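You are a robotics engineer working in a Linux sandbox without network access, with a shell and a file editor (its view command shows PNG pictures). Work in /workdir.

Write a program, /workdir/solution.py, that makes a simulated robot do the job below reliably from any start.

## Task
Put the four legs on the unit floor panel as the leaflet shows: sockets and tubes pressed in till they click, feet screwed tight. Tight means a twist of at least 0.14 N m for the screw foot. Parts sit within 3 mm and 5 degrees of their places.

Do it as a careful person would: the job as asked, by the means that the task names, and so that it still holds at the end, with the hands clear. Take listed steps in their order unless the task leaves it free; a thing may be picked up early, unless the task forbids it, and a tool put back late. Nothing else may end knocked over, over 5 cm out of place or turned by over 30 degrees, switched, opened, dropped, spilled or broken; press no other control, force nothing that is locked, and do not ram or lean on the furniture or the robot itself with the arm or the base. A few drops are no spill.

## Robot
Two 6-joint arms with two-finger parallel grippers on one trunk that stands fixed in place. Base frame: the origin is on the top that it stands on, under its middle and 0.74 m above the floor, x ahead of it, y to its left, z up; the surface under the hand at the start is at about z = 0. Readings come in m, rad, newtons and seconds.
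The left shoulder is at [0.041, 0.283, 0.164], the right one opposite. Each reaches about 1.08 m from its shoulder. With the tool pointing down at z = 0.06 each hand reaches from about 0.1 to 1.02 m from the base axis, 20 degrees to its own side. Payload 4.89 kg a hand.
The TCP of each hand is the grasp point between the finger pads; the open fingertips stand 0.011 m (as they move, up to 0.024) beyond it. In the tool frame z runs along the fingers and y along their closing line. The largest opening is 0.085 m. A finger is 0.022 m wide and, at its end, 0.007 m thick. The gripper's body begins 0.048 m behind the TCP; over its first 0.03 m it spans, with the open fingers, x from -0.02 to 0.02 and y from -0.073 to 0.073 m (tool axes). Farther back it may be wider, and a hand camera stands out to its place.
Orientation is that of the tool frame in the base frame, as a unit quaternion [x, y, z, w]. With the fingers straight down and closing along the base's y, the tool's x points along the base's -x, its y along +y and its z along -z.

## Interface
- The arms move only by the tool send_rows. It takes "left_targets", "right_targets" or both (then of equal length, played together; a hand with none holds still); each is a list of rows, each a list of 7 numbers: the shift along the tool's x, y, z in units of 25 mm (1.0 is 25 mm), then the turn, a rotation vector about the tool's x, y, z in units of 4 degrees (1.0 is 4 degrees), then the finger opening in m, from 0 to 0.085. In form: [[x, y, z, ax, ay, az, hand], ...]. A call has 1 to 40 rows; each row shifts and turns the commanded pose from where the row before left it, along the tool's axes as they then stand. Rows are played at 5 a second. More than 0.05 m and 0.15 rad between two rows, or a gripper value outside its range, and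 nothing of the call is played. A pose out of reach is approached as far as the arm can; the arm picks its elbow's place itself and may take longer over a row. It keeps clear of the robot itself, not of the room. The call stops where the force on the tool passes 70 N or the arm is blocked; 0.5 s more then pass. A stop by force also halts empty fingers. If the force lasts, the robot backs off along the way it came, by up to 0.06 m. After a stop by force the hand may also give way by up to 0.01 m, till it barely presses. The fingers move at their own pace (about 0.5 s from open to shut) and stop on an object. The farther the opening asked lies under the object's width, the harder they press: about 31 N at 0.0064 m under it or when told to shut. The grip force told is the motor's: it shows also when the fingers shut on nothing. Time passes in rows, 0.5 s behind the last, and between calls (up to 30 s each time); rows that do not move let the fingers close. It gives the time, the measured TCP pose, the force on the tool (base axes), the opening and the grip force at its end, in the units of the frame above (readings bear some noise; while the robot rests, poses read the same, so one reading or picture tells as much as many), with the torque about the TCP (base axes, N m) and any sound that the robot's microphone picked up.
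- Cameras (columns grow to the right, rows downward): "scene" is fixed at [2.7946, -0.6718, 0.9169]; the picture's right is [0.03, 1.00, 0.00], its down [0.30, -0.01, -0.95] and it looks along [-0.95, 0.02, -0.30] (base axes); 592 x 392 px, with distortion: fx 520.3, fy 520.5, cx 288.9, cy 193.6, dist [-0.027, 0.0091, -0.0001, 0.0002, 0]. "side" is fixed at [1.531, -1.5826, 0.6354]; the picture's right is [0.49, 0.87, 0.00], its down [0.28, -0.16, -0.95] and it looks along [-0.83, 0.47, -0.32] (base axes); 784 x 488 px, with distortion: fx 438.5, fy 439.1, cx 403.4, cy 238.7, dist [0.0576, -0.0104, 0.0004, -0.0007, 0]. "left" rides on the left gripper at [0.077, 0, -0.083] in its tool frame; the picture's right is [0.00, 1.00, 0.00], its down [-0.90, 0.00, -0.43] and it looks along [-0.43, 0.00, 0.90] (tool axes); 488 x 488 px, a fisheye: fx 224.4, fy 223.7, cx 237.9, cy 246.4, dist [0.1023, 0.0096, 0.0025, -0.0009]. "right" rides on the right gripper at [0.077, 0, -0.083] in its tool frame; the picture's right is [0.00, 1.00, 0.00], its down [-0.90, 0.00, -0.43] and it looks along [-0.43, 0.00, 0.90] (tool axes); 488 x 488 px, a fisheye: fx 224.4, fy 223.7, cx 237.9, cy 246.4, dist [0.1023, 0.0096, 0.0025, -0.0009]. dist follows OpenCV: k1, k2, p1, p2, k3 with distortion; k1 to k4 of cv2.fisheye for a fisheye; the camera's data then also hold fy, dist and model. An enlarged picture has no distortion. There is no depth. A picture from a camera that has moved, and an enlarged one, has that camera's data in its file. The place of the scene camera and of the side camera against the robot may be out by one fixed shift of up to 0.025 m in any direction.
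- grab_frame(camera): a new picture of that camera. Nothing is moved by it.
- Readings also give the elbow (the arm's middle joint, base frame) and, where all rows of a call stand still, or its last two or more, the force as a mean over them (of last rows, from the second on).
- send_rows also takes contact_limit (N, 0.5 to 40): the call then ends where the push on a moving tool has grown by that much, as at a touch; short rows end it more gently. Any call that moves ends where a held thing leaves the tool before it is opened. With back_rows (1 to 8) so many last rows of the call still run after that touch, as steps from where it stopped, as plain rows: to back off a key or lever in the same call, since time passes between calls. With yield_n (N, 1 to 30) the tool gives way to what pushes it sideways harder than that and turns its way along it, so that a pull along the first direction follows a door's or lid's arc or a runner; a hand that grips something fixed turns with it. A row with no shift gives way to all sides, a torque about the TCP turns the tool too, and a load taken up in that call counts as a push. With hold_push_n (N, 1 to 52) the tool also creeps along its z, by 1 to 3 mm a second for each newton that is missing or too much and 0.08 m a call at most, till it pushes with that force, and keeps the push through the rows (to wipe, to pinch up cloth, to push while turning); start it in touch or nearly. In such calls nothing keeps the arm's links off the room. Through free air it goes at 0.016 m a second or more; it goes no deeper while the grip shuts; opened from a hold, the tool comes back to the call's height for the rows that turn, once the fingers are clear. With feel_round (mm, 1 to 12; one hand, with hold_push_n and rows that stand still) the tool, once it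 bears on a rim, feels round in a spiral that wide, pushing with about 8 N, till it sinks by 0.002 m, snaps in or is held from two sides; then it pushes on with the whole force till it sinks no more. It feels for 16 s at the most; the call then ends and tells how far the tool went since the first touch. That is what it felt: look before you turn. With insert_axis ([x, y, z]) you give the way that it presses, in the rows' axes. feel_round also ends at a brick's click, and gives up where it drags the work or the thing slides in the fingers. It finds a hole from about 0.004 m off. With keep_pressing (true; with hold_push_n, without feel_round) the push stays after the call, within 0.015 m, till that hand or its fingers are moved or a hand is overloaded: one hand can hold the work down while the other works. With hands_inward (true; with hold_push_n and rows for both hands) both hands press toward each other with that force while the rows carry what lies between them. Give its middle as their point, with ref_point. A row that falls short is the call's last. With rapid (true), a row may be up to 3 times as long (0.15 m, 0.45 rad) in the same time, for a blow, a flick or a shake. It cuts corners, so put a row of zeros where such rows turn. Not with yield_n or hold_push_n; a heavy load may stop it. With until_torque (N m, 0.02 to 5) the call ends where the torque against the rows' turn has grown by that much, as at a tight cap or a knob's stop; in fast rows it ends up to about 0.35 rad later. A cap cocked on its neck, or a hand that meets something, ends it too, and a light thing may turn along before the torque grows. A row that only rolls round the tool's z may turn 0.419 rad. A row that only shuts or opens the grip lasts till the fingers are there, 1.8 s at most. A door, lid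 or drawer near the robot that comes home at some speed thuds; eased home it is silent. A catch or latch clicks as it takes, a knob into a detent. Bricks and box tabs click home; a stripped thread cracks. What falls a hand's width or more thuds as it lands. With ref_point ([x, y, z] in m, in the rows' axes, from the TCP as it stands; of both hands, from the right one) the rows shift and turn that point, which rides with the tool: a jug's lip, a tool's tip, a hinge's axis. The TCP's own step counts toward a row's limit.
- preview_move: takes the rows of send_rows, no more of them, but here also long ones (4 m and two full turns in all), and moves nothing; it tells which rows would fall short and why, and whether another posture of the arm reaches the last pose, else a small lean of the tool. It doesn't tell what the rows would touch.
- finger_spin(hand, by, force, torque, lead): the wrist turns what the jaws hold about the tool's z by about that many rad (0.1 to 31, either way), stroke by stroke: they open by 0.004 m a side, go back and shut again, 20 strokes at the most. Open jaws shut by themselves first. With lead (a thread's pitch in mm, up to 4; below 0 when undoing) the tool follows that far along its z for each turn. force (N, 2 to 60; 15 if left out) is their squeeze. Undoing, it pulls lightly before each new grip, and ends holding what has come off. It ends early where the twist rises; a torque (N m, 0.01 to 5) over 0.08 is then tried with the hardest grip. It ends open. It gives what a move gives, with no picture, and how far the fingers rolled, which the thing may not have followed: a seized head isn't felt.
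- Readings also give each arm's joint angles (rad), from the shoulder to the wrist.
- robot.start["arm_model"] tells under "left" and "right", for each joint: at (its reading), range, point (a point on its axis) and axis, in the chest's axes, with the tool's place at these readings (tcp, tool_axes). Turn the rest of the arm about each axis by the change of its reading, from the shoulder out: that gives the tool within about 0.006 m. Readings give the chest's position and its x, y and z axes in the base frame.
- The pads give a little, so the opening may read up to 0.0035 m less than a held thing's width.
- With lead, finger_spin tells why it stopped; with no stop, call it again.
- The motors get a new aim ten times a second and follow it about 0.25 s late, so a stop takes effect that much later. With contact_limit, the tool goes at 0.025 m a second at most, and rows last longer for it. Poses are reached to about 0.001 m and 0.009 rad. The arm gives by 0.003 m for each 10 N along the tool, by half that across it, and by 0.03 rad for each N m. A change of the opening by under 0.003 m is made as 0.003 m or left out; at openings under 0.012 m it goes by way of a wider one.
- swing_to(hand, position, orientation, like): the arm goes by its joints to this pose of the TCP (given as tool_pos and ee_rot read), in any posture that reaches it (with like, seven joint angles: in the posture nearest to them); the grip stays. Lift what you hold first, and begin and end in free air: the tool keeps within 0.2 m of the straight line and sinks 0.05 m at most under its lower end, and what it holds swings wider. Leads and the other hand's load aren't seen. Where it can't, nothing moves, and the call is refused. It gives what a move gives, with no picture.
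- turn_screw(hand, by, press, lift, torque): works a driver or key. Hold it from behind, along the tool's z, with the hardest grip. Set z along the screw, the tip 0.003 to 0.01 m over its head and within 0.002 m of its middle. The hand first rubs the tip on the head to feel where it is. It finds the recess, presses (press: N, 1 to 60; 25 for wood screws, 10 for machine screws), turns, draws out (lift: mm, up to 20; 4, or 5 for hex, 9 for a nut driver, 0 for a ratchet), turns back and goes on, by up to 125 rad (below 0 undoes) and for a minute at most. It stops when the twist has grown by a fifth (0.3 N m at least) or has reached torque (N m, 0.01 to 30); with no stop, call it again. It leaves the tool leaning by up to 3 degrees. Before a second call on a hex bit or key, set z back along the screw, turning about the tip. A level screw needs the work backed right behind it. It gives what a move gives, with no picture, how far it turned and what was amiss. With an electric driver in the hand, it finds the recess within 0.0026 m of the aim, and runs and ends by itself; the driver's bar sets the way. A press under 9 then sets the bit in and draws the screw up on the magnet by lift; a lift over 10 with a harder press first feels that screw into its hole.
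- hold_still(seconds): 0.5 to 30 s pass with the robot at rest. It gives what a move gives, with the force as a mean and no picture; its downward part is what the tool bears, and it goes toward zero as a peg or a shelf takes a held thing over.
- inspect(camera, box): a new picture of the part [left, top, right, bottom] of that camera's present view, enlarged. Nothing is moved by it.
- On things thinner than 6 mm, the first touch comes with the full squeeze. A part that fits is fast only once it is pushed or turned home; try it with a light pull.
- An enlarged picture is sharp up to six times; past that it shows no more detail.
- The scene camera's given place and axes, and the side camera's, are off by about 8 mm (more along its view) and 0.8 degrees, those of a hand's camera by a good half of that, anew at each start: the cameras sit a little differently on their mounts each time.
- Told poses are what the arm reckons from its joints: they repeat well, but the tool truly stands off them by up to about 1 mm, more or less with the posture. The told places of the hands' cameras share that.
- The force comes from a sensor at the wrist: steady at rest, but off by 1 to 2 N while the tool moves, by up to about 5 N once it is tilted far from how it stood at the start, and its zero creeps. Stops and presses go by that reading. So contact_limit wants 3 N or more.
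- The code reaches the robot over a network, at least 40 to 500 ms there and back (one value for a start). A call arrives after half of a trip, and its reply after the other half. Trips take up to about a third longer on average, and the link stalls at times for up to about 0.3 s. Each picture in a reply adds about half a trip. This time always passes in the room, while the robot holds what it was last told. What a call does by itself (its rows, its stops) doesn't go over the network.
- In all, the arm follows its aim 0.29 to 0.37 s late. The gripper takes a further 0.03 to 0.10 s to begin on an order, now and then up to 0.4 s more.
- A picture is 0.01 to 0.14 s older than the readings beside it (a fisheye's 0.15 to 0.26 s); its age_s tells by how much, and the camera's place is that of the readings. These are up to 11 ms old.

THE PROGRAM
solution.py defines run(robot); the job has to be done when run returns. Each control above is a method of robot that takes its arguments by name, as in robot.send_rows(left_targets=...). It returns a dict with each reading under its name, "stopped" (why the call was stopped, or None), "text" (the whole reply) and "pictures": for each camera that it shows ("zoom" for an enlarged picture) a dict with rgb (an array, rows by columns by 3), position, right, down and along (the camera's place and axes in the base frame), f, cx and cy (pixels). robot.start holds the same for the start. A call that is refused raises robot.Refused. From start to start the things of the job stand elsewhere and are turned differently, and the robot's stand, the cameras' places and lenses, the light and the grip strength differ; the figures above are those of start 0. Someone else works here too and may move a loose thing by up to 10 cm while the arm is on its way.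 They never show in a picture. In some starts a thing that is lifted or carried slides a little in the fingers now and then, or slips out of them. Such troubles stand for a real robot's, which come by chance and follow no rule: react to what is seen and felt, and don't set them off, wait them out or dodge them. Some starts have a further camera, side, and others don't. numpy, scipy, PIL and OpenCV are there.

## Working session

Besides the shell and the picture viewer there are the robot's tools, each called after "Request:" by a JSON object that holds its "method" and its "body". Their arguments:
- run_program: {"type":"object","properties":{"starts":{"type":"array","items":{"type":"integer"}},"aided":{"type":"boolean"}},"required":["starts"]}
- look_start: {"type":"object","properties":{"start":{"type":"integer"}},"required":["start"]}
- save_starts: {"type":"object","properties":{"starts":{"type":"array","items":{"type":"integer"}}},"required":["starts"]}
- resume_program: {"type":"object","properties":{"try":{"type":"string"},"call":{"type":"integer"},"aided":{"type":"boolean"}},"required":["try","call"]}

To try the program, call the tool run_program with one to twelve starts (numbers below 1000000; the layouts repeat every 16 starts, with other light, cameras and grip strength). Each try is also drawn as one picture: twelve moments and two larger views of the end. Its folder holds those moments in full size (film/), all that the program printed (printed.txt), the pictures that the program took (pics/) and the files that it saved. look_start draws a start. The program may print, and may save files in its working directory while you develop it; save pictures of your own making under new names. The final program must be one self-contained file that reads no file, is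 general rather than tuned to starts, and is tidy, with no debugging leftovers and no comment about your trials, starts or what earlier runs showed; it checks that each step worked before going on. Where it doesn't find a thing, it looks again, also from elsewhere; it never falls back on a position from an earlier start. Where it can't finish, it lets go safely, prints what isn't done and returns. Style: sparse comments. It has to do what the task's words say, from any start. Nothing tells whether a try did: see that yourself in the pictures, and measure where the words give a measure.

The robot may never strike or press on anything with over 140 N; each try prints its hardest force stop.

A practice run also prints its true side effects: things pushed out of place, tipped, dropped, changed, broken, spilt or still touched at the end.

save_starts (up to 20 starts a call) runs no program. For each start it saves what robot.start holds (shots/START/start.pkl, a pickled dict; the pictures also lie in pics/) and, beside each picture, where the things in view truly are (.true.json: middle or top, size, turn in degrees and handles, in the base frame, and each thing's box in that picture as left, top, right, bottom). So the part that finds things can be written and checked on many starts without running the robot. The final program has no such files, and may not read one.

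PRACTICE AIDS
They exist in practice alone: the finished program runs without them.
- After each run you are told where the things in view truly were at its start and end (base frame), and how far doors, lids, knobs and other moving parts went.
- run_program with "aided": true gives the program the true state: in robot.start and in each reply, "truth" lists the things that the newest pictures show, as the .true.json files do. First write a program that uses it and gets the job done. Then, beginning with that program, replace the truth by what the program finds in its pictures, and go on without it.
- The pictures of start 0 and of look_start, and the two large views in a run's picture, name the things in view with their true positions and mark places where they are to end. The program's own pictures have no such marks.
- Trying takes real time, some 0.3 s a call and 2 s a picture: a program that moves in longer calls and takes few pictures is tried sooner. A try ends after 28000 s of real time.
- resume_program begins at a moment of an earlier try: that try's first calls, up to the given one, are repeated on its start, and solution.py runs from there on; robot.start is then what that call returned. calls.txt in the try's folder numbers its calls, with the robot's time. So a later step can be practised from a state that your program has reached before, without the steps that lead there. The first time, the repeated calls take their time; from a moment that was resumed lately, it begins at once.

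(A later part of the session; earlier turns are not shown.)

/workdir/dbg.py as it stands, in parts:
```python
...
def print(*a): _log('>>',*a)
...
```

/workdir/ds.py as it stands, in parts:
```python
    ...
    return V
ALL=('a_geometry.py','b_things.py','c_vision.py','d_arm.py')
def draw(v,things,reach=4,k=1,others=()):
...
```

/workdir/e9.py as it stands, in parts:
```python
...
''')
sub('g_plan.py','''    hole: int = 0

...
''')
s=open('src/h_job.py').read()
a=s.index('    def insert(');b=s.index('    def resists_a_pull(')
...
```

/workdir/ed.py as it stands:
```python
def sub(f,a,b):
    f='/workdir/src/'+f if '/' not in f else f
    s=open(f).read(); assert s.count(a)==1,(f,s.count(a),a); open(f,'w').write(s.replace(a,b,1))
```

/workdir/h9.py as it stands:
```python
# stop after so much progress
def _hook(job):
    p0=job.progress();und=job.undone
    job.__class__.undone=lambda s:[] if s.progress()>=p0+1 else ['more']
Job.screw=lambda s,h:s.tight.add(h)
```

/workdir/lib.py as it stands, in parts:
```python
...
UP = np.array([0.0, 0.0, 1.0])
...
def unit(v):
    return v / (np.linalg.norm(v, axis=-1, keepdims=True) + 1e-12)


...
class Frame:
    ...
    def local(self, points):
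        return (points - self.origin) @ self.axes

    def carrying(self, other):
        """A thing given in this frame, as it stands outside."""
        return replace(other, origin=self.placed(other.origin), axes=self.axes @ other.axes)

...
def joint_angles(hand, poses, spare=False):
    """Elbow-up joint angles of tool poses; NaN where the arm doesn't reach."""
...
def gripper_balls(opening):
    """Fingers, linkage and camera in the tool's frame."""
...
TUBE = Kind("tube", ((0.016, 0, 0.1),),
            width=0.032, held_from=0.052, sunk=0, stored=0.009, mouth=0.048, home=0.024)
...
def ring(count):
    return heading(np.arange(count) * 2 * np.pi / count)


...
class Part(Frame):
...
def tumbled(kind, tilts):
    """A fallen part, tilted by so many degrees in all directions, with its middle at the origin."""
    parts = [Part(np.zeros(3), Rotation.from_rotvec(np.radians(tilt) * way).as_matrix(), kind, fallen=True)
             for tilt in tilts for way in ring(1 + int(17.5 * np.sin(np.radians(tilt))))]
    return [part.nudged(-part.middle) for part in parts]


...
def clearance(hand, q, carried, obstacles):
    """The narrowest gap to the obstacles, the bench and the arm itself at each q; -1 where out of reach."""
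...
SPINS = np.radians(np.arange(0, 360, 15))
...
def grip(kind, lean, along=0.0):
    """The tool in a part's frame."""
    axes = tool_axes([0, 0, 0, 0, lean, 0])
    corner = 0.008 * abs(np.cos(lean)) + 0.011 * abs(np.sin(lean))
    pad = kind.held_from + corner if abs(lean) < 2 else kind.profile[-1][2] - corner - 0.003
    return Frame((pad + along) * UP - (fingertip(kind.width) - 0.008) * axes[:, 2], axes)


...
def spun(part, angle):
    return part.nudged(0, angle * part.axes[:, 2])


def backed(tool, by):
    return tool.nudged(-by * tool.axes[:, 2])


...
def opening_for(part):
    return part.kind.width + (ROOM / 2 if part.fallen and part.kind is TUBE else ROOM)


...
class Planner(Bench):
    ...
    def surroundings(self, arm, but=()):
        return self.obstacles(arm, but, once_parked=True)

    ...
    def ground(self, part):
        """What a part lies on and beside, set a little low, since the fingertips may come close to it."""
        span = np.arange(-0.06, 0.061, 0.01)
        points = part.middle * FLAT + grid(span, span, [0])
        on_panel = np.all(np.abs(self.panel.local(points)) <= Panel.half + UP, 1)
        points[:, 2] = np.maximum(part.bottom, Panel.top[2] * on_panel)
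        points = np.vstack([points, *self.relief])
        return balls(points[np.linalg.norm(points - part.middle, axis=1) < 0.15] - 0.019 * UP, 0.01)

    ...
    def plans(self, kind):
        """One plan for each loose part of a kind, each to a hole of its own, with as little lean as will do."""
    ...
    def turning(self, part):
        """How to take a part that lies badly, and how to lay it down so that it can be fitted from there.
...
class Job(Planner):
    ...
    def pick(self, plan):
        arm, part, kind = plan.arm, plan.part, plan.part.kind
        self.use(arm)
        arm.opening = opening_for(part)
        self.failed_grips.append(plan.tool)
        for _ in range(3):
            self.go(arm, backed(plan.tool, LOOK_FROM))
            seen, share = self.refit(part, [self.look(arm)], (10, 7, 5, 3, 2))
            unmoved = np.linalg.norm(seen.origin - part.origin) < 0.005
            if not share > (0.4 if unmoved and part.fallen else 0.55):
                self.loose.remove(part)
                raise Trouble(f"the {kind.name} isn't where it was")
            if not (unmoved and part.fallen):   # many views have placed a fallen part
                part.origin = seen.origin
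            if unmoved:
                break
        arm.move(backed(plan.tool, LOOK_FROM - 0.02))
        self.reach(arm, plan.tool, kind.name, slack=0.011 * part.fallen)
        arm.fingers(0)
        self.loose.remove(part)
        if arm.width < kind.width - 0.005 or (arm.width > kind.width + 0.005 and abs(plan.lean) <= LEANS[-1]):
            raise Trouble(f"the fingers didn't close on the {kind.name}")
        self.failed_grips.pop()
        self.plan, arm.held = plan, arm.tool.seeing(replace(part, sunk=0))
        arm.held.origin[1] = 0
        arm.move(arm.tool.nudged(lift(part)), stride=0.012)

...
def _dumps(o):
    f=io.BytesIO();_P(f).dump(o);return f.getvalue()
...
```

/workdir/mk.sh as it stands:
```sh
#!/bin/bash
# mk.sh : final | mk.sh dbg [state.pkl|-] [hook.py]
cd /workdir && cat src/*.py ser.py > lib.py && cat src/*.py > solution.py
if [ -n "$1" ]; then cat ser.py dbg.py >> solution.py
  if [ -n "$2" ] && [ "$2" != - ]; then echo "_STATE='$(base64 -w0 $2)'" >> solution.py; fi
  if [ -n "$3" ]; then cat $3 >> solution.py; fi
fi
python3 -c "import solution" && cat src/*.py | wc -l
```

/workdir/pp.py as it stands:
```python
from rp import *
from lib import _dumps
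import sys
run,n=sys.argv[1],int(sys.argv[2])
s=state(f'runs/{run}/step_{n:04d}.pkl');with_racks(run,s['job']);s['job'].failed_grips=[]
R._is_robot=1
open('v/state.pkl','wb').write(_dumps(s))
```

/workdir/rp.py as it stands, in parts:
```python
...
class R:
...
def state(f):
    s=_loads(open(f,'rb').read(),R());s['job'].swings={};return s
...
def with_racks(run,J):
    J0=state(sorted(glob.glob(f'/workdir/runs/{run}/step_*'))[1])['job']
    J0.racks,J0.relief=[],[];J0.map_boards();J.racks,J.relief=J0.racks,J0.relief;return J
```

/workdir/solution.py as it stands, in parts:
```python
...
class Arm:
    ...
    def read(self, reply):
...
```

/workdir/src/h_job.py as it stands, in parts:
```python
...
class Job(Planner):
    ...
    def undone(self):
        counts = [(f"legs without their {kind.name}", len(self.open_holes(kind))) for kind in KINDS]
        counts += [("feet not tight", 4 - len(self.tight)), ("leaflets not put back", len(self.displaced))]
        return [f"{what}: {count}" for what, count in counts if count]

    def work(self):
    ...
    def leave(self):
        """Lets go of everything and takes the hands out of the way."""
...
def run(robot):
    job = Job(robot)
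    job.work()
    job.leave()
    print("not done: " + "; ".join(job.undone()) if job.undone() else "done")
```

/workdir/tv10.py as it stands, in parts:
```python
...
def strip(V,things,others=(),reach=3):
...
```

Request:
{"method": "resume_program", "body": {"try": "038_start153", "call": 411, "aided": true}}

```text
start 153: the program ran to its end; ended at 1196 s after 23 calls; force stops 0; side effects: none; picture: runs/041_start153/film.png
truly, at the start (base frame, m): unit floor panel middle [0.521, 0.14, 0.009], turned 140.0 degrees; leg socket middle [0.743, -0.184, 0.032], turned 129.0 degrees; leg tube middle [0.89, -0.064, 0.059], turned 129.0 degrees; screw foot middle [0.289, 0.279, 0.037], turned 131.0 degrees; leg socket middle [0.679, -0.107, 0.032], turned 129.0 degrees; leg tube middle [0.432, 0.404, 0.059], turned 131.0 degrees; screw foot middle [0.223, 0.355, 0.037], turned 131.0 degrees; leg socket middle [0.814, -0.126, 0.032], turned 129.0 degrees; leg tube middle [0.826, 0.014, 0.059], turned 129.0 degrees; screw foot middle [0.358, 0.34, 0.037], turned 131.0 degrees; leg socket middle [0.75, -0.049, 0.032], turned 129.0 degrees; leg tube middle [0.366, 0.48, 0.059], turned 131.0 degrees; screw foot middle [0.292, 0.415, 0.037], turned 131.0 degrees; unit floor leaflet middle [0.29, -0.118, 0.133], turned 152.0 degrees; unit floor parts board middle [0.788, -0.082, 0.013], turned 129.0 degrees; unit floor parts board middle [0.331, 0.383, 0.023], turned 131.0 degrees
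truly, at the end (base frame, m): unit floor panel middle [0.521, 0.138, 0.009], turned 139.0 degrees; leg socket middle [0.527, 0.007, 0.027], turned 139.0 degrees; leg tube middle [0.89, -0.064, 0.059], turned 129.0 degrees; screw foot middle [0.289, 0.279, 0.037], turned 131.0 degrees; leg socket middle [0.391, 0.124, 0.027], turned 159.0 degrees; leg tube middle [0.515, 0.268, 0.074], turned 115.0 degrees; screw foot middle [0.223, 0.355, 0.037], turned 131.0 degrees; leg socket middle [0.651, 0.15, 0.027], turned 158.0 degrees; leg tube middle [0.651, 0.15, 0.074], turned 129.0 degrees; screw foot middle [0.357, 0.34, 0.037], turned 131.0 degrees; leg socket middle [0.515, 0.268, 0.027], turned 144.0 degrees; leg tube middle [0.46, 0.305, 0.015], turned -47.0 degrees; screw foot middle [0.292, 0.415, 0.037], turned 131.0 degrees
[434 1195s] >> done
[434 1195s] end
```

```bash
cd /workdir && cat runs/041_start153/log.txt | cut -c1-180 | head -12; cat > t8.py <<'E'
from rp import *
J=state('v/state.pkl')['job']
p=[p for p in J.loose if p.fallen][0]
builtins.print(p.middle,p.axes[:,2],J.panel.local(p.middle))
for arm in J.arms:
  for lean in np.radians([45,-45,60,-60,70,-70,90,-90,120,-120]):
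    for along in (0,-0.024,-0.045,0.022):
        tools=[spun(p,s).carrying(grip(TUBE,lean,along)) for s in SPINS]
        rooms=[]
        for t in tools:
            if t.axes[2,2]>-0.3: continue
            q=joint_angles(arm.hand,[t.pose,backed(t,.04).pose],spare=True)
            rooms.append((clearance(arm.hand,q,gripper_balls(opening_for(p)),np.vstack([J.surroundings(arm,but=[p]),J.ground(p)])).min(),clearance(arm.hand,q,gripper_balls(opening_for(p)),J.surroundings(arm,but=[p])).min(),np.degrees(np.arcsin(t.axes[2,1]))))
        b=max(rooms)
        if b[0]>-0.002: builtins.print(arm.hand,round(np.degrees(lean)),along,np.array(b)*[1000,1000,1])
E
python3 t8.py
```

```text
[413 1104s] pick tube [0.8296 0.0139 0.059 ] left spin 345 lean -0 hole 0 cost 0.67
[424 1165s] hold err [ 1.  -0.5  0.3] tilt 0 
[426 1172s]    l cont=5 p=[0.6511 0.1488 0.1221] F=[-0.1 -0.4  1. ] Tz=0.01 w=0.0303 the force on the tool changed by as  
[427 1175s]    l hold=8 p=[0.6515 0.1487 0.122 ] F=[-1.5  0.1  6.8] Tz=-0.01 w=0.0303  
[428 1179s]    l hold=8 feel=4 p=[0.6514 0.1493 0.0995] F=[-0.7 -0.5  1.2] Tz=0.01 w=0.0303 it sank and bears again, or is held  ['left : [0.0001, 0.0006, -0.0223]']
[429 1182s]    l hold=24 p=[0.652  0.1498 0.0979] F=[-6.5  1.5 21.8] Tz=0.0 w=0.0303  ['heard: snap']
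[433 1190s]    l cont=10 p=[0.6506 0.149  0.207 ] F=[-0.3 -0.5 -0.9] Tz=0.0 w=0.0748  
[434 1195s] >> done
[434 1195s] end
[0.461 0.305 0.015] [0.747 0.664 0.034] [-0.156  0.087  0.015]
left 45 0 [-0.744  4.705 -6.483]
left 45 -0.024 [-0.452  2.245 -6.483]
left 45 0.022 [-0.057  7.795 -6.483]
left 60 0 [ 0.659  4.952 -6.483]
left 60 0.022 [ 0.898  7.684 -6.483]
left -60 0 [0.659 4.952 6.483]
left -60 0.022 [0.898 7.684 6.483]
left 70 0 [ 1.539  2.208 -6.483]
left 70 -0.045 [-0.179 -0.172 -6.483]
left 70 0.022 [ 1.762  7.655 -6.483]
left -70 0 [1.539 2.208 6.483]
left -70 -0.045 [-0.179 -0.172  6.483]
left -70 0.022 [1.762 7.655 6.483]
left 90 0 [ -0.704   4.768 -21.473]
left 90 -0.024 [ 2.39   7.373 -6.483]
left 90 -0.045 [ 1.619 13.894 -6.483]
left 90 0.022 [  0.184   8.477 -21.473]
left -90 0 [-0.704  4.768 21.473]
left -90 -0.024 [2.39  7.373 6.483]
left -90 -0.045 [ 1.619 13.894  6.483]
left -90 0.022 [ 0.184  8.477 21.473]
left 120 0 [ 0.355  1.561 -6.483]
left 120 -0.024 [-0.153  3.974 -6.483]
left 120 -0.045 [-0.578  6.247 -6.483]
left -120 0 [0.355 1.561 6.483]
left -120 -0.024 [-0.153  3.974  6.483]
left -120 -0.045 [-0.578  6.247  6.483]
right 90 -0.024 [ 2.39   7.373 -6.483]
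right 90 -0.045 [ 1.619 13.894 -6.483]
right 90 0.022 [-1.759 -1.759 -6.483]
right -90 -0.024 [2.39  7.373 6.483]
right -90 -0.045 [ 1.619 13.894  6.483]
right -90 0.022 [-1.759 -1.759  6.483]
right 120 0 [ 0.355  1.561 -6.483]
right 120 -0.024 [-0.153  3.974 -6.483]
right 120 -0.045 [-0.578  6.247 -6.483]
right 120 0.022 [ -1.134   3.809 -21.473]
```

```bash
cd /workdir && cat > e1.py <<'E'
from ed import sub
sub('b_things.py','''    parts = [Part(np.zeros(3), Rotation.from_rotvec(np.radians(tilt) * way).as_matrix(), kind, fallen=True)
             for tilt in tilts for way in ring(1 + int(17.5 * np.sin(np.radians(tilt))))]
''','''    parts = [Part(np.zeros(3), Rotation.from_euler("ZY", [yaw, tilt]).as_matrix(), kind, fallen=True) for tilt in np.radians(tilts)
             for yaw in np.linspace(0, 2 * np.pi, 1 + int(17.5 * np.sin(tilt)), endpoint=False)]
''')
sub('g_plan.py','''- 0.019 * UP, 0.01)''','''- 0.022 * UP, 0.01)''')
sub('g_plan.py','''set a little low, since the fingertips may come close to it.''','''set low, since the fingertips may go down till they touch it.''')
sub('h_job.py','''slack=0.011 * part.fallen''','''slack=0.013 * part.fallen''')
E
python3 e1.py; ./mk.sh dbg; cat > t8.py <<'E'
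from rp import *
from lib import _dumps
s=state('runs/038_start153/step_0411.pkl');J=with_racks('038_start153',s['job']);J.failed_grips=[]
p=[p for p in J.loose if p.fallen][0]
z=p.axes[:,2];y=unit(np.cross(UP,z));p.axes=np.stack([np.cross(y,z),y,z],1)
for pl in J.plans(TUBE): builtins.print(pl.part.middle,pl.cost,pl.arm and pl.arm.hand,np.degrees([pl.spin,pl.lean]))
t,l=J.turning(p)
builtins.print(t and (t.cost,t.arm.hand,np.degrees([t.spin,t.lean]),t.along,l.part.middle,l.cost))
R._is_robot=1
open('v/state.pkl','wb').write(_dumps(s))
E
python3 t8.py;  ./mk.sh dbg v/state.pkl h9.py
```

```text
1603
[0.83  0.014 0.059] 0.6741770265783131 left [345.  -0.]
[ 0.894 -0.064  0.059] 0.9492412856043773 right [30. 15.]
[0.461 0.305 0.015] inf None [0. 0.]
(np.float64(1.8960726798593837), 'left', array([345.,  90.]), 0.022, array([0.522, 0.137, 0.034]), np.float64(0.11365150053746703))
1603
```

Request:
{"method": "resume_program", "body": {"try": "038_start153", "call": 411, "aided": true}}

```text
start 153: the program ran to its end; ended at 1285 s after 61 calls; force stops 0; side effects: none; picture: runs/042_start153/film.png
truly, at the start (base frame, m): unit floor panel middle [0.521, 0.14, 0.009], turned 140.0 degrees; leg socket middle [0.743, -0.184, 0.032], turned 129.0 degrees; leg tube middle [0.89, -0.064, 0.059], turned 129.0 degrees; screw foot middle [0.289, 0.279, 0.037], turned 131.0 degrees; leg socket middle [0.679, -0.107, 0.032], turned 129.0 degrees; leg tube middle [0.432, 0.404, 0.059], turned 131.0 degrees; screw foot middle [0.223, 0.355, 0.037], turned 131.0 degrees; leg socket middle [0.814, -0.126, 0.032], turned 129.0 degrees; leg tube middle [0.826, 0.014, 0.059], turned 129.0 degrees; screw foot middle [0.358, 0.34, 0.037], turned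 131.0 degrees; leg socket middle [0.75, -0.049, 0.032], turned 129.0 degrees; leg tube middle [0.366, 0.48, 0.059], turned 131.0 degrees; screw foot middle [0.292, 0.415, 0.037], turned 131.0 degrees; unit floor leaflet middle [0.29, -0.118, 0.133], turned 152.0 degrees; unit floor parts board middle [0.788, -0.082, 0.013], turned 129.0 degrees; unit floor parts board middle [0.331, 0.383, 0.023], turned 131.0 degrees
truly, at the end (base frame, m): unit floor panel middle [0.522, 0.138, 0.009], turned 139.0 degrees; leg socket middle [0.527, 0.007, 0.027], turned 139.0 degrees; leg tube middle [0.89, -0.064, 0.059], turned 129.0 degrees; screw foot middle [0.289, 0.279, 0.037], turned 131.0 degrees; leg socket middle [0.391, 0.125, 0.027], turned 159.0 degrees; leg tube middle [0.515, 0.268, 0.074], turned 115.0 degrees; screw foot middle [0.223, 0.355, 0.037], turned 131.0 degrees; leg socket middle [0.651, 0.151, 0.027], turned 158.0 degrees; leg tube middle [0.826, 0.014, 0.059], turned 129.0 degrees; screw foot middle [0.357, 0.34, 0.037], turned 131.0 degrees; leg socket middle [0.515, 0.268, 0.027], turned 144.0 degrees; leg tube middle [0.391, 0.125, 0.074], turned -103.0 degrees; screw foot middle [0.292, 0.415, 0.037], turned 131.0 degrees
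[472 1285s] >> done
[472 1285s] end
```

```bash
cd /workdir && cat runs/042_start153/log.txt | cut -c1-200 | head -30; python3 pp.py 038_start154 514 && ./mk.sh dbg v/state.pkl h9.py
```

```text
[413 1104s] pick tube [0.4606 0.3055 0.015 ] left spin 345 lean 90 hole 0 cost 1.90
[419 1132s]    l cont=6 p=[0.4831 0.3325 0.0375] F=[0.9 0.7 2.4] Tz=-0.02 w=0.0428 the force on the tool changed by as  
[421 1136s] lay [0.5222 0.1374 0.034 ] [1. 0. 0.]
[425 1148s]    l cont=4 p=[0.558  0.137  0.0583] F=[-0.2 -0.9  0.5] Tz=0.0 w=0.0303 the force on the tool changed by as  
[429 1156s]    l cont=10 p=[0.5576 0.1372 0.1776] F=[ 0.  -0.4 -0.8] Tz=-0.01 w=0.0745  
[429 1156s] survey [0.5576 0.1372 0.    ]
[441 1181s] find_astray 4 [0.56 0.14] [0, 1, 0] ('tube', array([0.521, 0.14 , 0.032]), array([-1.  ,  0.  , -0.01]), 240, 'err [ 0.1 -0.6 -1.1] tilt 90')
[454 1219s] find_astray 8 [0.52 0.14] [0, 1, 0] ('tube', array([0.521, 0.141, 0.033]), array([-1.  ,  0.  , -0.01]), 435, 'err [ 0.1 -0.4 -0.3] tilt 90')
[454 1219s] pick tube [0.5211 0.1406 0.0327] left spin 180 lean -60 hole 2 cost 3.11
[464 1258s] hold err [-1.9 -1.8 -6.5] tilt 1 corrected by [-5.8  0.   3.3] [ 0.  0. -0.]
[466 1269s]    l cont=5 p=[0.4002 0.1296 0.0984] F=[-2.5 -0.4  4.1] Tz=0.04 w=0.0316 the force on the tool changed by as  
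[467 1272s]    l hold=24 p=[0.4    0.1297 0.0969] F=[-7.   0.6 24.3] Tz=0.06 w=0.0316  ['heard: snap']
[471 1280s]    l cont=10 p=[0.453  0.16   0.1765] F=[-2.4 -0.6  2.3] Tz=0.05 w=0.0765  
[472 1285s] >> done
[472 1285s] end
1603
```

Request:
{"method": "resume_program", "body": {"try": "038_start154", "call": 514, "aided": true}}

```text
start 154: the program ran to its end; ended at 1184 s after 22 calls; force stops 0; side effects: none; picture: runs/043_start154/film.png
truly, at the start (base frame, m): unit floor panel middle [0.56, 0.16, 0.009], turned 135.0 degrees; leg socket middle [0.734, -0.158, 0.032], turned 135.0 degrees; leg tube middle [0.869, -0.025, 0.059], turned 135.0 degrees; screw foot middle [0.293, 0.272, 0.037], turned 135.0 degrees; leg socket middle [0.663, -0.087, 0.032], turned 135.0 degrees; leg tube middle [0.428, 0.407, 0.059], turned 135.0 degrees; screw foot middle [0.223, 0.343, 0.037], turned 135.0 degrees; leg socket middle [0.799, -0.094, 0.032], turned 135.0 degrees; leg tube middle [0.799, 0.046, 0.059], turned 135.0 degrees; screw foot middle [0.359, 0.337, 0.037], turned 135.0 degrees; leg socket middle [0.729, -0.022, 0.032], turned 135.0 degrees; leg tube middle [0.357, 0.477, 0.059], turned 135.0 degrees; screw foot middle [0.288, 0.408, 0.037], turned 135.0 degrees; unit floor parts board middle [0.329, 0.378, 0.023], turned 135.0 degrees
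truly, at the end (base frame, m): unit floor panel middle [0.559, 0.159, 0.009], turned 135.0 degrees; leg socket middle [0.555, 0.028, 0.027], turned 108.0 degrees; leg tube middle [0.555, 0.028, 0.074], turned -119.0 degrees; screw foot middle [0.293, 0.272, 0.037], turned 135.0 degrees; leg socket middle [0.562, 0.289, 0.027], turned 165.0 degrees; leg tube middle [0.562, 0.289, 0.074], turned 117.0 degrees; screw foot middle [0.223, 0.343, 0.037], turned 135.0 degrees; leg socket middle [0.428, 0.155, 0.027], turned 159.0 degrees; leg tube middle [0.689, 0.162, 0.074], turned 126.0 degrees; screw foot middle [0.359, 0.337, 0.037], turned 135.0 degrees; leg socket middle [0.689, 0.162, 0.027], turned 164.0 degrees; leg tube middle [0.428, 0.155, 0.074], turned 105.0 degrees; screw foot middle [0.288, 0.408, 0.037], turned 135.0 degrees
[536 1184s] >> done
[536 1184s] end
```

```bash
cd /workdir && cat runs/043_start154/log.txt | cut -c1-200 | head -8; python3 pp.py 038_start154 780 && ./mk.sh dbg v/state.pkl h9.py
```

```text
[516 1132s] pick tube [0.8537 0.0431 0.0241] left spin 105 lean 45 hole 3 cost 3.58
[526 1150s] hold err [1.7 1.  0.3] tilt 2 
[528 1156s]    l cont=5 p=[0.5405 0.0258 0.1253] F=[-2.2 -1.4  0.3] Tz=0.07 w=0.0317 the force on the tool changed by as  
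[529 1158s]    l hold=8 p=[0.5402 0.0259 0.1252] F=[-2.5 -0.5  9.2] Tz=0.05 w=0.0317  
[530 1170s]    l hold=8 feel=4 p=[0.544  0.0288 0.1022] F=[-1.9 -1.3  1. ] Tz=0.03 w=0.0317 it sank and bears again, or is held  ['left : [0.0037, 0.003, -0.0232]']
[531 1172s]    l hold=24 p=[0.5435 0.0288 0.1008] F=[-6.4  0.9 23.8] Tz=0.01 w=0.0317  ['heard: snap']
[535 1179s]    l cont=10 p=[0.494  0.0269 0.1894] F=[-1.8 -0.4 -0.2] Tz=-0.06 w=0.0757  
[536 1184s] >> done
1603
```

Request:
{"method": "resume_program", "body": {"try": "038_start154", "call": 780, "aided": true}}

```text
start 154: the program ran to its end; ended at 1835 s after 71 calls; force stops 0; side effects: none; picture: runs/044_start154/film.png
truly, at the start (base frame, m): unit floor panel middle [0.56, 0.16, 0.009], turned 135.0 degrees; leg socket middle [0.734, -0.158, 0.032], turned 135.0 degrees; leg tube middle [0.869, -0.025, 0.059], turned 135.0 degrees; screw foot middle [0.293, 0.272, 0.037], turned 135.0 degrees; leg socket middle [0.663, -0.087, 0.032], turned 135.0 degrees; leg tube middle [0.428, 0.407, 0.059], turned 135.0 degrees; screw foot middle [0.223, 0.343, 0.037], turned 135.0 degrees; leg socket middle [0.799, -0.094, 0.032], turned 135.0 degrees; leg tube middle [0.799, 0.046, 0.059], turned 135.0 degrees; screw foot middle [0.359, 0.337, 0.037], turned 135.0 degrees; leg socket middle [0.729, -0.022, 0.032], turned 135.0 degrees; leg tube middle [0.357, 0.477, 0.059], turned 135.0 degrees; screw foot middle [0.288, 0.408, 0.037], turned 135.0 degrees; unit floor parts board middle [0.329, 0.378, 0.023], turned 135.0 degrees
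truly, at the end (base frame, m): unit floor panel middle [0.56, 0.16, 0.009], turned 135.0 degrees; leg socket middle [0.555, 0.029, 0.027], turned 108.0 degrees; leg tube middle [0.555, 0.029, 0.074], turned 74.0 degrees; screw foot middle [0.555, 0.029, 0.128], turned 84.0 degrees; leg socket middle [0.563, 0.29, 0.027], turned 165.0 degrees; leg tube middle [0.563, 0.29, 0.074], turned 117.0 degrees; screw foot middle [0.428, 0.156, 0.128], turned 105.0 degrees; leg socket middle [0.428, 0.156, 0.027], turned 159.0 degrees; leg tube middle [0.69, 0.163, 0.074], turned 126.0 degrees; screw foot middle [0.69, 0.163, 0.128], turned 150.0 degrees; leg socket middle [0.69, 0.163, 0.027], turned 164.0 degrees; leg tube middle [0.428, 0.156, 0.074], turned 105.0 degrees; screw foot middle [0.563, 0.29, 0.128], turned 134.0 degrees
[808 1736s] >> the foot has left the left hand
[851 1835s] >> done
[851 1835s] end
```

```bash
cd /workdir && cat runs/044_start154/log.txt | cut -c1-200 | head -40
```

```text
[783 1689s] survey [0.2636 0.1848 0.    ]
[796 1708s] pick foot [0.2928 0.2723 0.037 ] left spin 0 lean -15 hole 3 cost 0.83
[808 1736s]    l  p=[0.3856 0.1873 0.2517] F=[ 1.4 -0.2  0.1] Tz=0.04 w=0.0 the held thing left the tool; the co ['heard: thud']
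[808 1736s] >> the foot has left the left hand
[809 1737s] survey [0.3855 0.1875 0.    ]
[821 1757s] find_astray 4 [0.39 0.19] [0, 0, 1] ('foot', array([0.359, 0.186, 0.017]), array([-0.84, -0.29,  0.47]), 66, 'err [ 0.2 -0.5 -1.7] tilt 63')
[833 1786s] find_astray 8 [0.36 0.19] [0, 0, 1] ('foot', array([0.359, 0.185, 0.019]), array([-0.84, -0.28,  0.47]), 101, 'err [ 0.4 -0.7  0.3] tilt 63')
[833 1786s] pick foot [0.3594 0.1853 0.0193] left spin 180 lean -35 hole 3 cost 1.42
[845 1820s] hold err [-0.5  1.1  2.1] tilt 2 
[847 1826s]    l cont=5 p=[0.5613 0.0315 0.1649] F=[1.7 1.  0.3] Tz=0.07 w=0.0541 the force on the tool changed by as  
[851 1835s] >> done
[851 1835s] end
```

```bash
cd /workdir && cat > e1.py <<'E'
from ed import sub
sub('h_job.py','''    job.work()
    job.leave()
    print("not done: " + "; ".join(job.undone()) if job.undone() else "done")''','''    try:
        job.work()
    finally:
        job.leave()
        print("not done: " + "; ".join(job.undone()) if job.undone() else "done")''')
E
python3 e1.py; ./mk.sh; python3 -m pyflakes solution.py 2>&1 | head; python3 - <<'E'
import re,ast,collections
s=open('/workdir/solution.py').read()
names=collections.Counter(re.findall(r'[A-Za-z_]\w*',s))
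t=ast.parse(s)
for n in ast.walk(t):
    if isinstance(n,(ast.FunctionDef,ast.ClassDef)) and names[n.name]<2: print('unused',n.name)
    if isinstance(n,ast.Name) and isinstance(n.ctx,ast.Store) and names[n.id]<2: print('unused var',n.id)
    if isinstance(n,ast.Attribute) and isinstance(n.ctx,ast.Store) and names[n.attr]<2: print('unused attr',n.attr)
    if isinstance(n,ast.arg) and names[n.arg]<2: print('unused arg',n.arg)
L=s.split('\n')
print(collections.Counter(min(len(l)//10*10,140) for l in L if len(l)>=100))
for i,l in enumerate(L):
    if len(l)>120: print(i+1,len(l),l.strip()[:150])
E
```

```text
1605
python3.13: No module named pyflakes
unused run
Counter({100: 69, 110: 51, 120: 30, 130: 11})
293 123 return balls(self.placed(np.vstack([self.sheet(np.linspace(0, 1, 22), np.linspace(0, 1, 14)), *ribs])), self.doubt)
322 123 return self.origin[2] + min(z * up[2] - radius * np.hypot(*up[:2]) for radius, *ends in self.profile for z in ends)
388 131 parts = [Part(np.zeros(3), Rotation.from_euler("ZY", [yaw, tilt]).as_matrix(), kind, fallen=True) for tilt in np.radians(tilts)
433 136 rim = ball[:3] + ball[3] * ring(12)[:, :2] @ np.linalg.svd([ball[:3] - eye])[2][1:] / np.sqrt(1 - (ball[3] / distance) ** 2)
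434 122 shape = cv2.fillConvexPoly(np.zeros(self.depth.shape, np.uint8), self.pixels(rim).round().astype(np.int32), 1)
440 123 seen = cv2.remap(self.depth, where, None, cv2.INTER_NEAREST) > np.linalg.norm(points - self.camera.origin, axis=-1)
447 128 return np.clip((tint - wood) / 0.12 - 1, 0, 1) * np.clip(smooth[..., BLUE] / min(self.light[BLUE], 110) / 0.3 - 3, 0, 1)
465 136 values, seen = self.sample(self.rgb @ (thing.tone / self.light), points[:, None] + offsets[:, None] * (pixel * across)[:, None])
517 122 """A tube's outline is the same both ways up: one that stands hasn't turned over, and the grooves are near the top."""
571 124 values, seen = map(np.array, zip(*(self.sample(*pair, self.ground + k * CELL[2] * UP) for pair in self.images)))
592 130 """Moves each part from the origin to where near the place its silhouette stands out best; gives it with that contrast."""
607 125 return [(part.nudged(place + shifts[contrast.argmax()]), contrast.max()) for part, contrast in zip(parts, contrasts)]
761 125 itself = [gaps([body[-len(carried):]], np.vstack([body[:ROOT_BALLS], PEDESTAL[hand]]))[0] - 0.017 for body in bodies]
799 121 a, b = (raised(hand, pose, pose[2] + by) for pose, by in zip((start, goal), DICE.choice([0, 0.05, 0.12], 2)))
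802 125 if np.isfinite(via).all() and np.abs(joint_angles(hand, tool_at(hand, via).pose, spare=True) - via).max() < 0.01:
803 137 yield [line(hand, start, a, stride), arc(hand, qa, via, stride), arc(hand, via, qb, stride), line(hand, b, goal, stride)]
859 122 return [upright(kind, panel.placed(hole), kind.home) for hole, leg in zip(Panel.holes, self.legs) for kind in leg]
873 127 return np.vstack([MAST, PEDESTAL[other.hand], swollen(other.parked if once_parked else other.balls(), BERTH), *things])
887 134 parks = [park for park in parks if clearance(arm.hand, joint_angles(arm.hand, park.pose), arm.carried(), clear_of)[0] > 0.005]
968 136 return self.stands + [other for other in self.parts() if other is not part and np.linalg.norm(other.middle - part.middle) < 0.2]
982 122 guesses = [guess for kind in KINDS for guess in hull.search([upright(kind, np.zeros(3), kind.stored)], 0.025, 24)]
1004 126 roughly = best_first([max(hull.overlaid(shapes, blob.origin, 0.04), key=lambda find: find[1]) for blob in blobs], 0.2)
1005 127 guesses = [guess for rough in roughly[:3] for guess in best_first(hull.overlaid(shapes, rough.middle, 0.035), 0.2)[:6]]
1012 121 ways.append((*self.refit(plumb.nudged(part.middle - plumb.middle), views, (6, 4, 3, 2), UNTURNED), 1.15))
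1051 121 if min(fitted(self.panel, [view], ON_THE_LEVEL / 50, [3], self.stands, slack=2)[1] for view in views) > 0.75:
1062 123 self.relief += [rack, block(parts + beside, 0.065, TUBE.stored), *(tube.placed(0.025 * UP) for tube in beside)]
1180 122 costs, spins = effort(arm, choices, opening_for(part), obstacles, self.pans(arm), 0.004 if part.fallen else 0.008)
1182 138 unlike = [10 * (3 - np.abs(np.diag(off.axes)).sum()) + np.sum((off.origin / 0.015) ** 2) for off in map(failed.seeing, tools)]
1188 125 choices = [[tool, backed(tool, STAND_OFF), tool.nudged((kind.mouth - kind.home + STAND_OFF) * UP)] for tool in tools]
1190 125 taken = any(np.linalg.norm((part.middle - self.hole(hole)) * FLAT) < 0.035 for part in self.loose if part not in but)
1209 121 matches = ([best[pair] for pair in zip(parts, order)] for order in itertools.permutations(holes, len(parts)))
1225 135 return any(self.putting(arm, kind, hole, grip(kind, lean), but=[part])[0].min() < np.inf for hole in self.open_holes(kind))
1252 131 obstacles = [self.surroundings(arm, but=[stand]), sheet[np.linalg.norm(sheet[:, :3] - tool.origin, axis=1) > 0.07]]
1267 121 footprints = [balls(part.middle * FLAT, 0.06) for part in self.loose] + [balls(self.panel.placed(Panel.edge), 0)]
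1270 135 fixed = np.vstack([MAST, *PEDESTAL.values(), *footprints, *(other.balls() for other in self.stands if other is not stand)])
1366 121 finds = [fitted(guess, [view], np.transpose(freedom), (10, 6, 4, 3), self.parts(), slack=2) for guess in guesses]
1589 125 chores = [lambda: self.back_off(self.working), self.put_stands_back, *(partial(self.park, arm) for arm in self.arms)]
```

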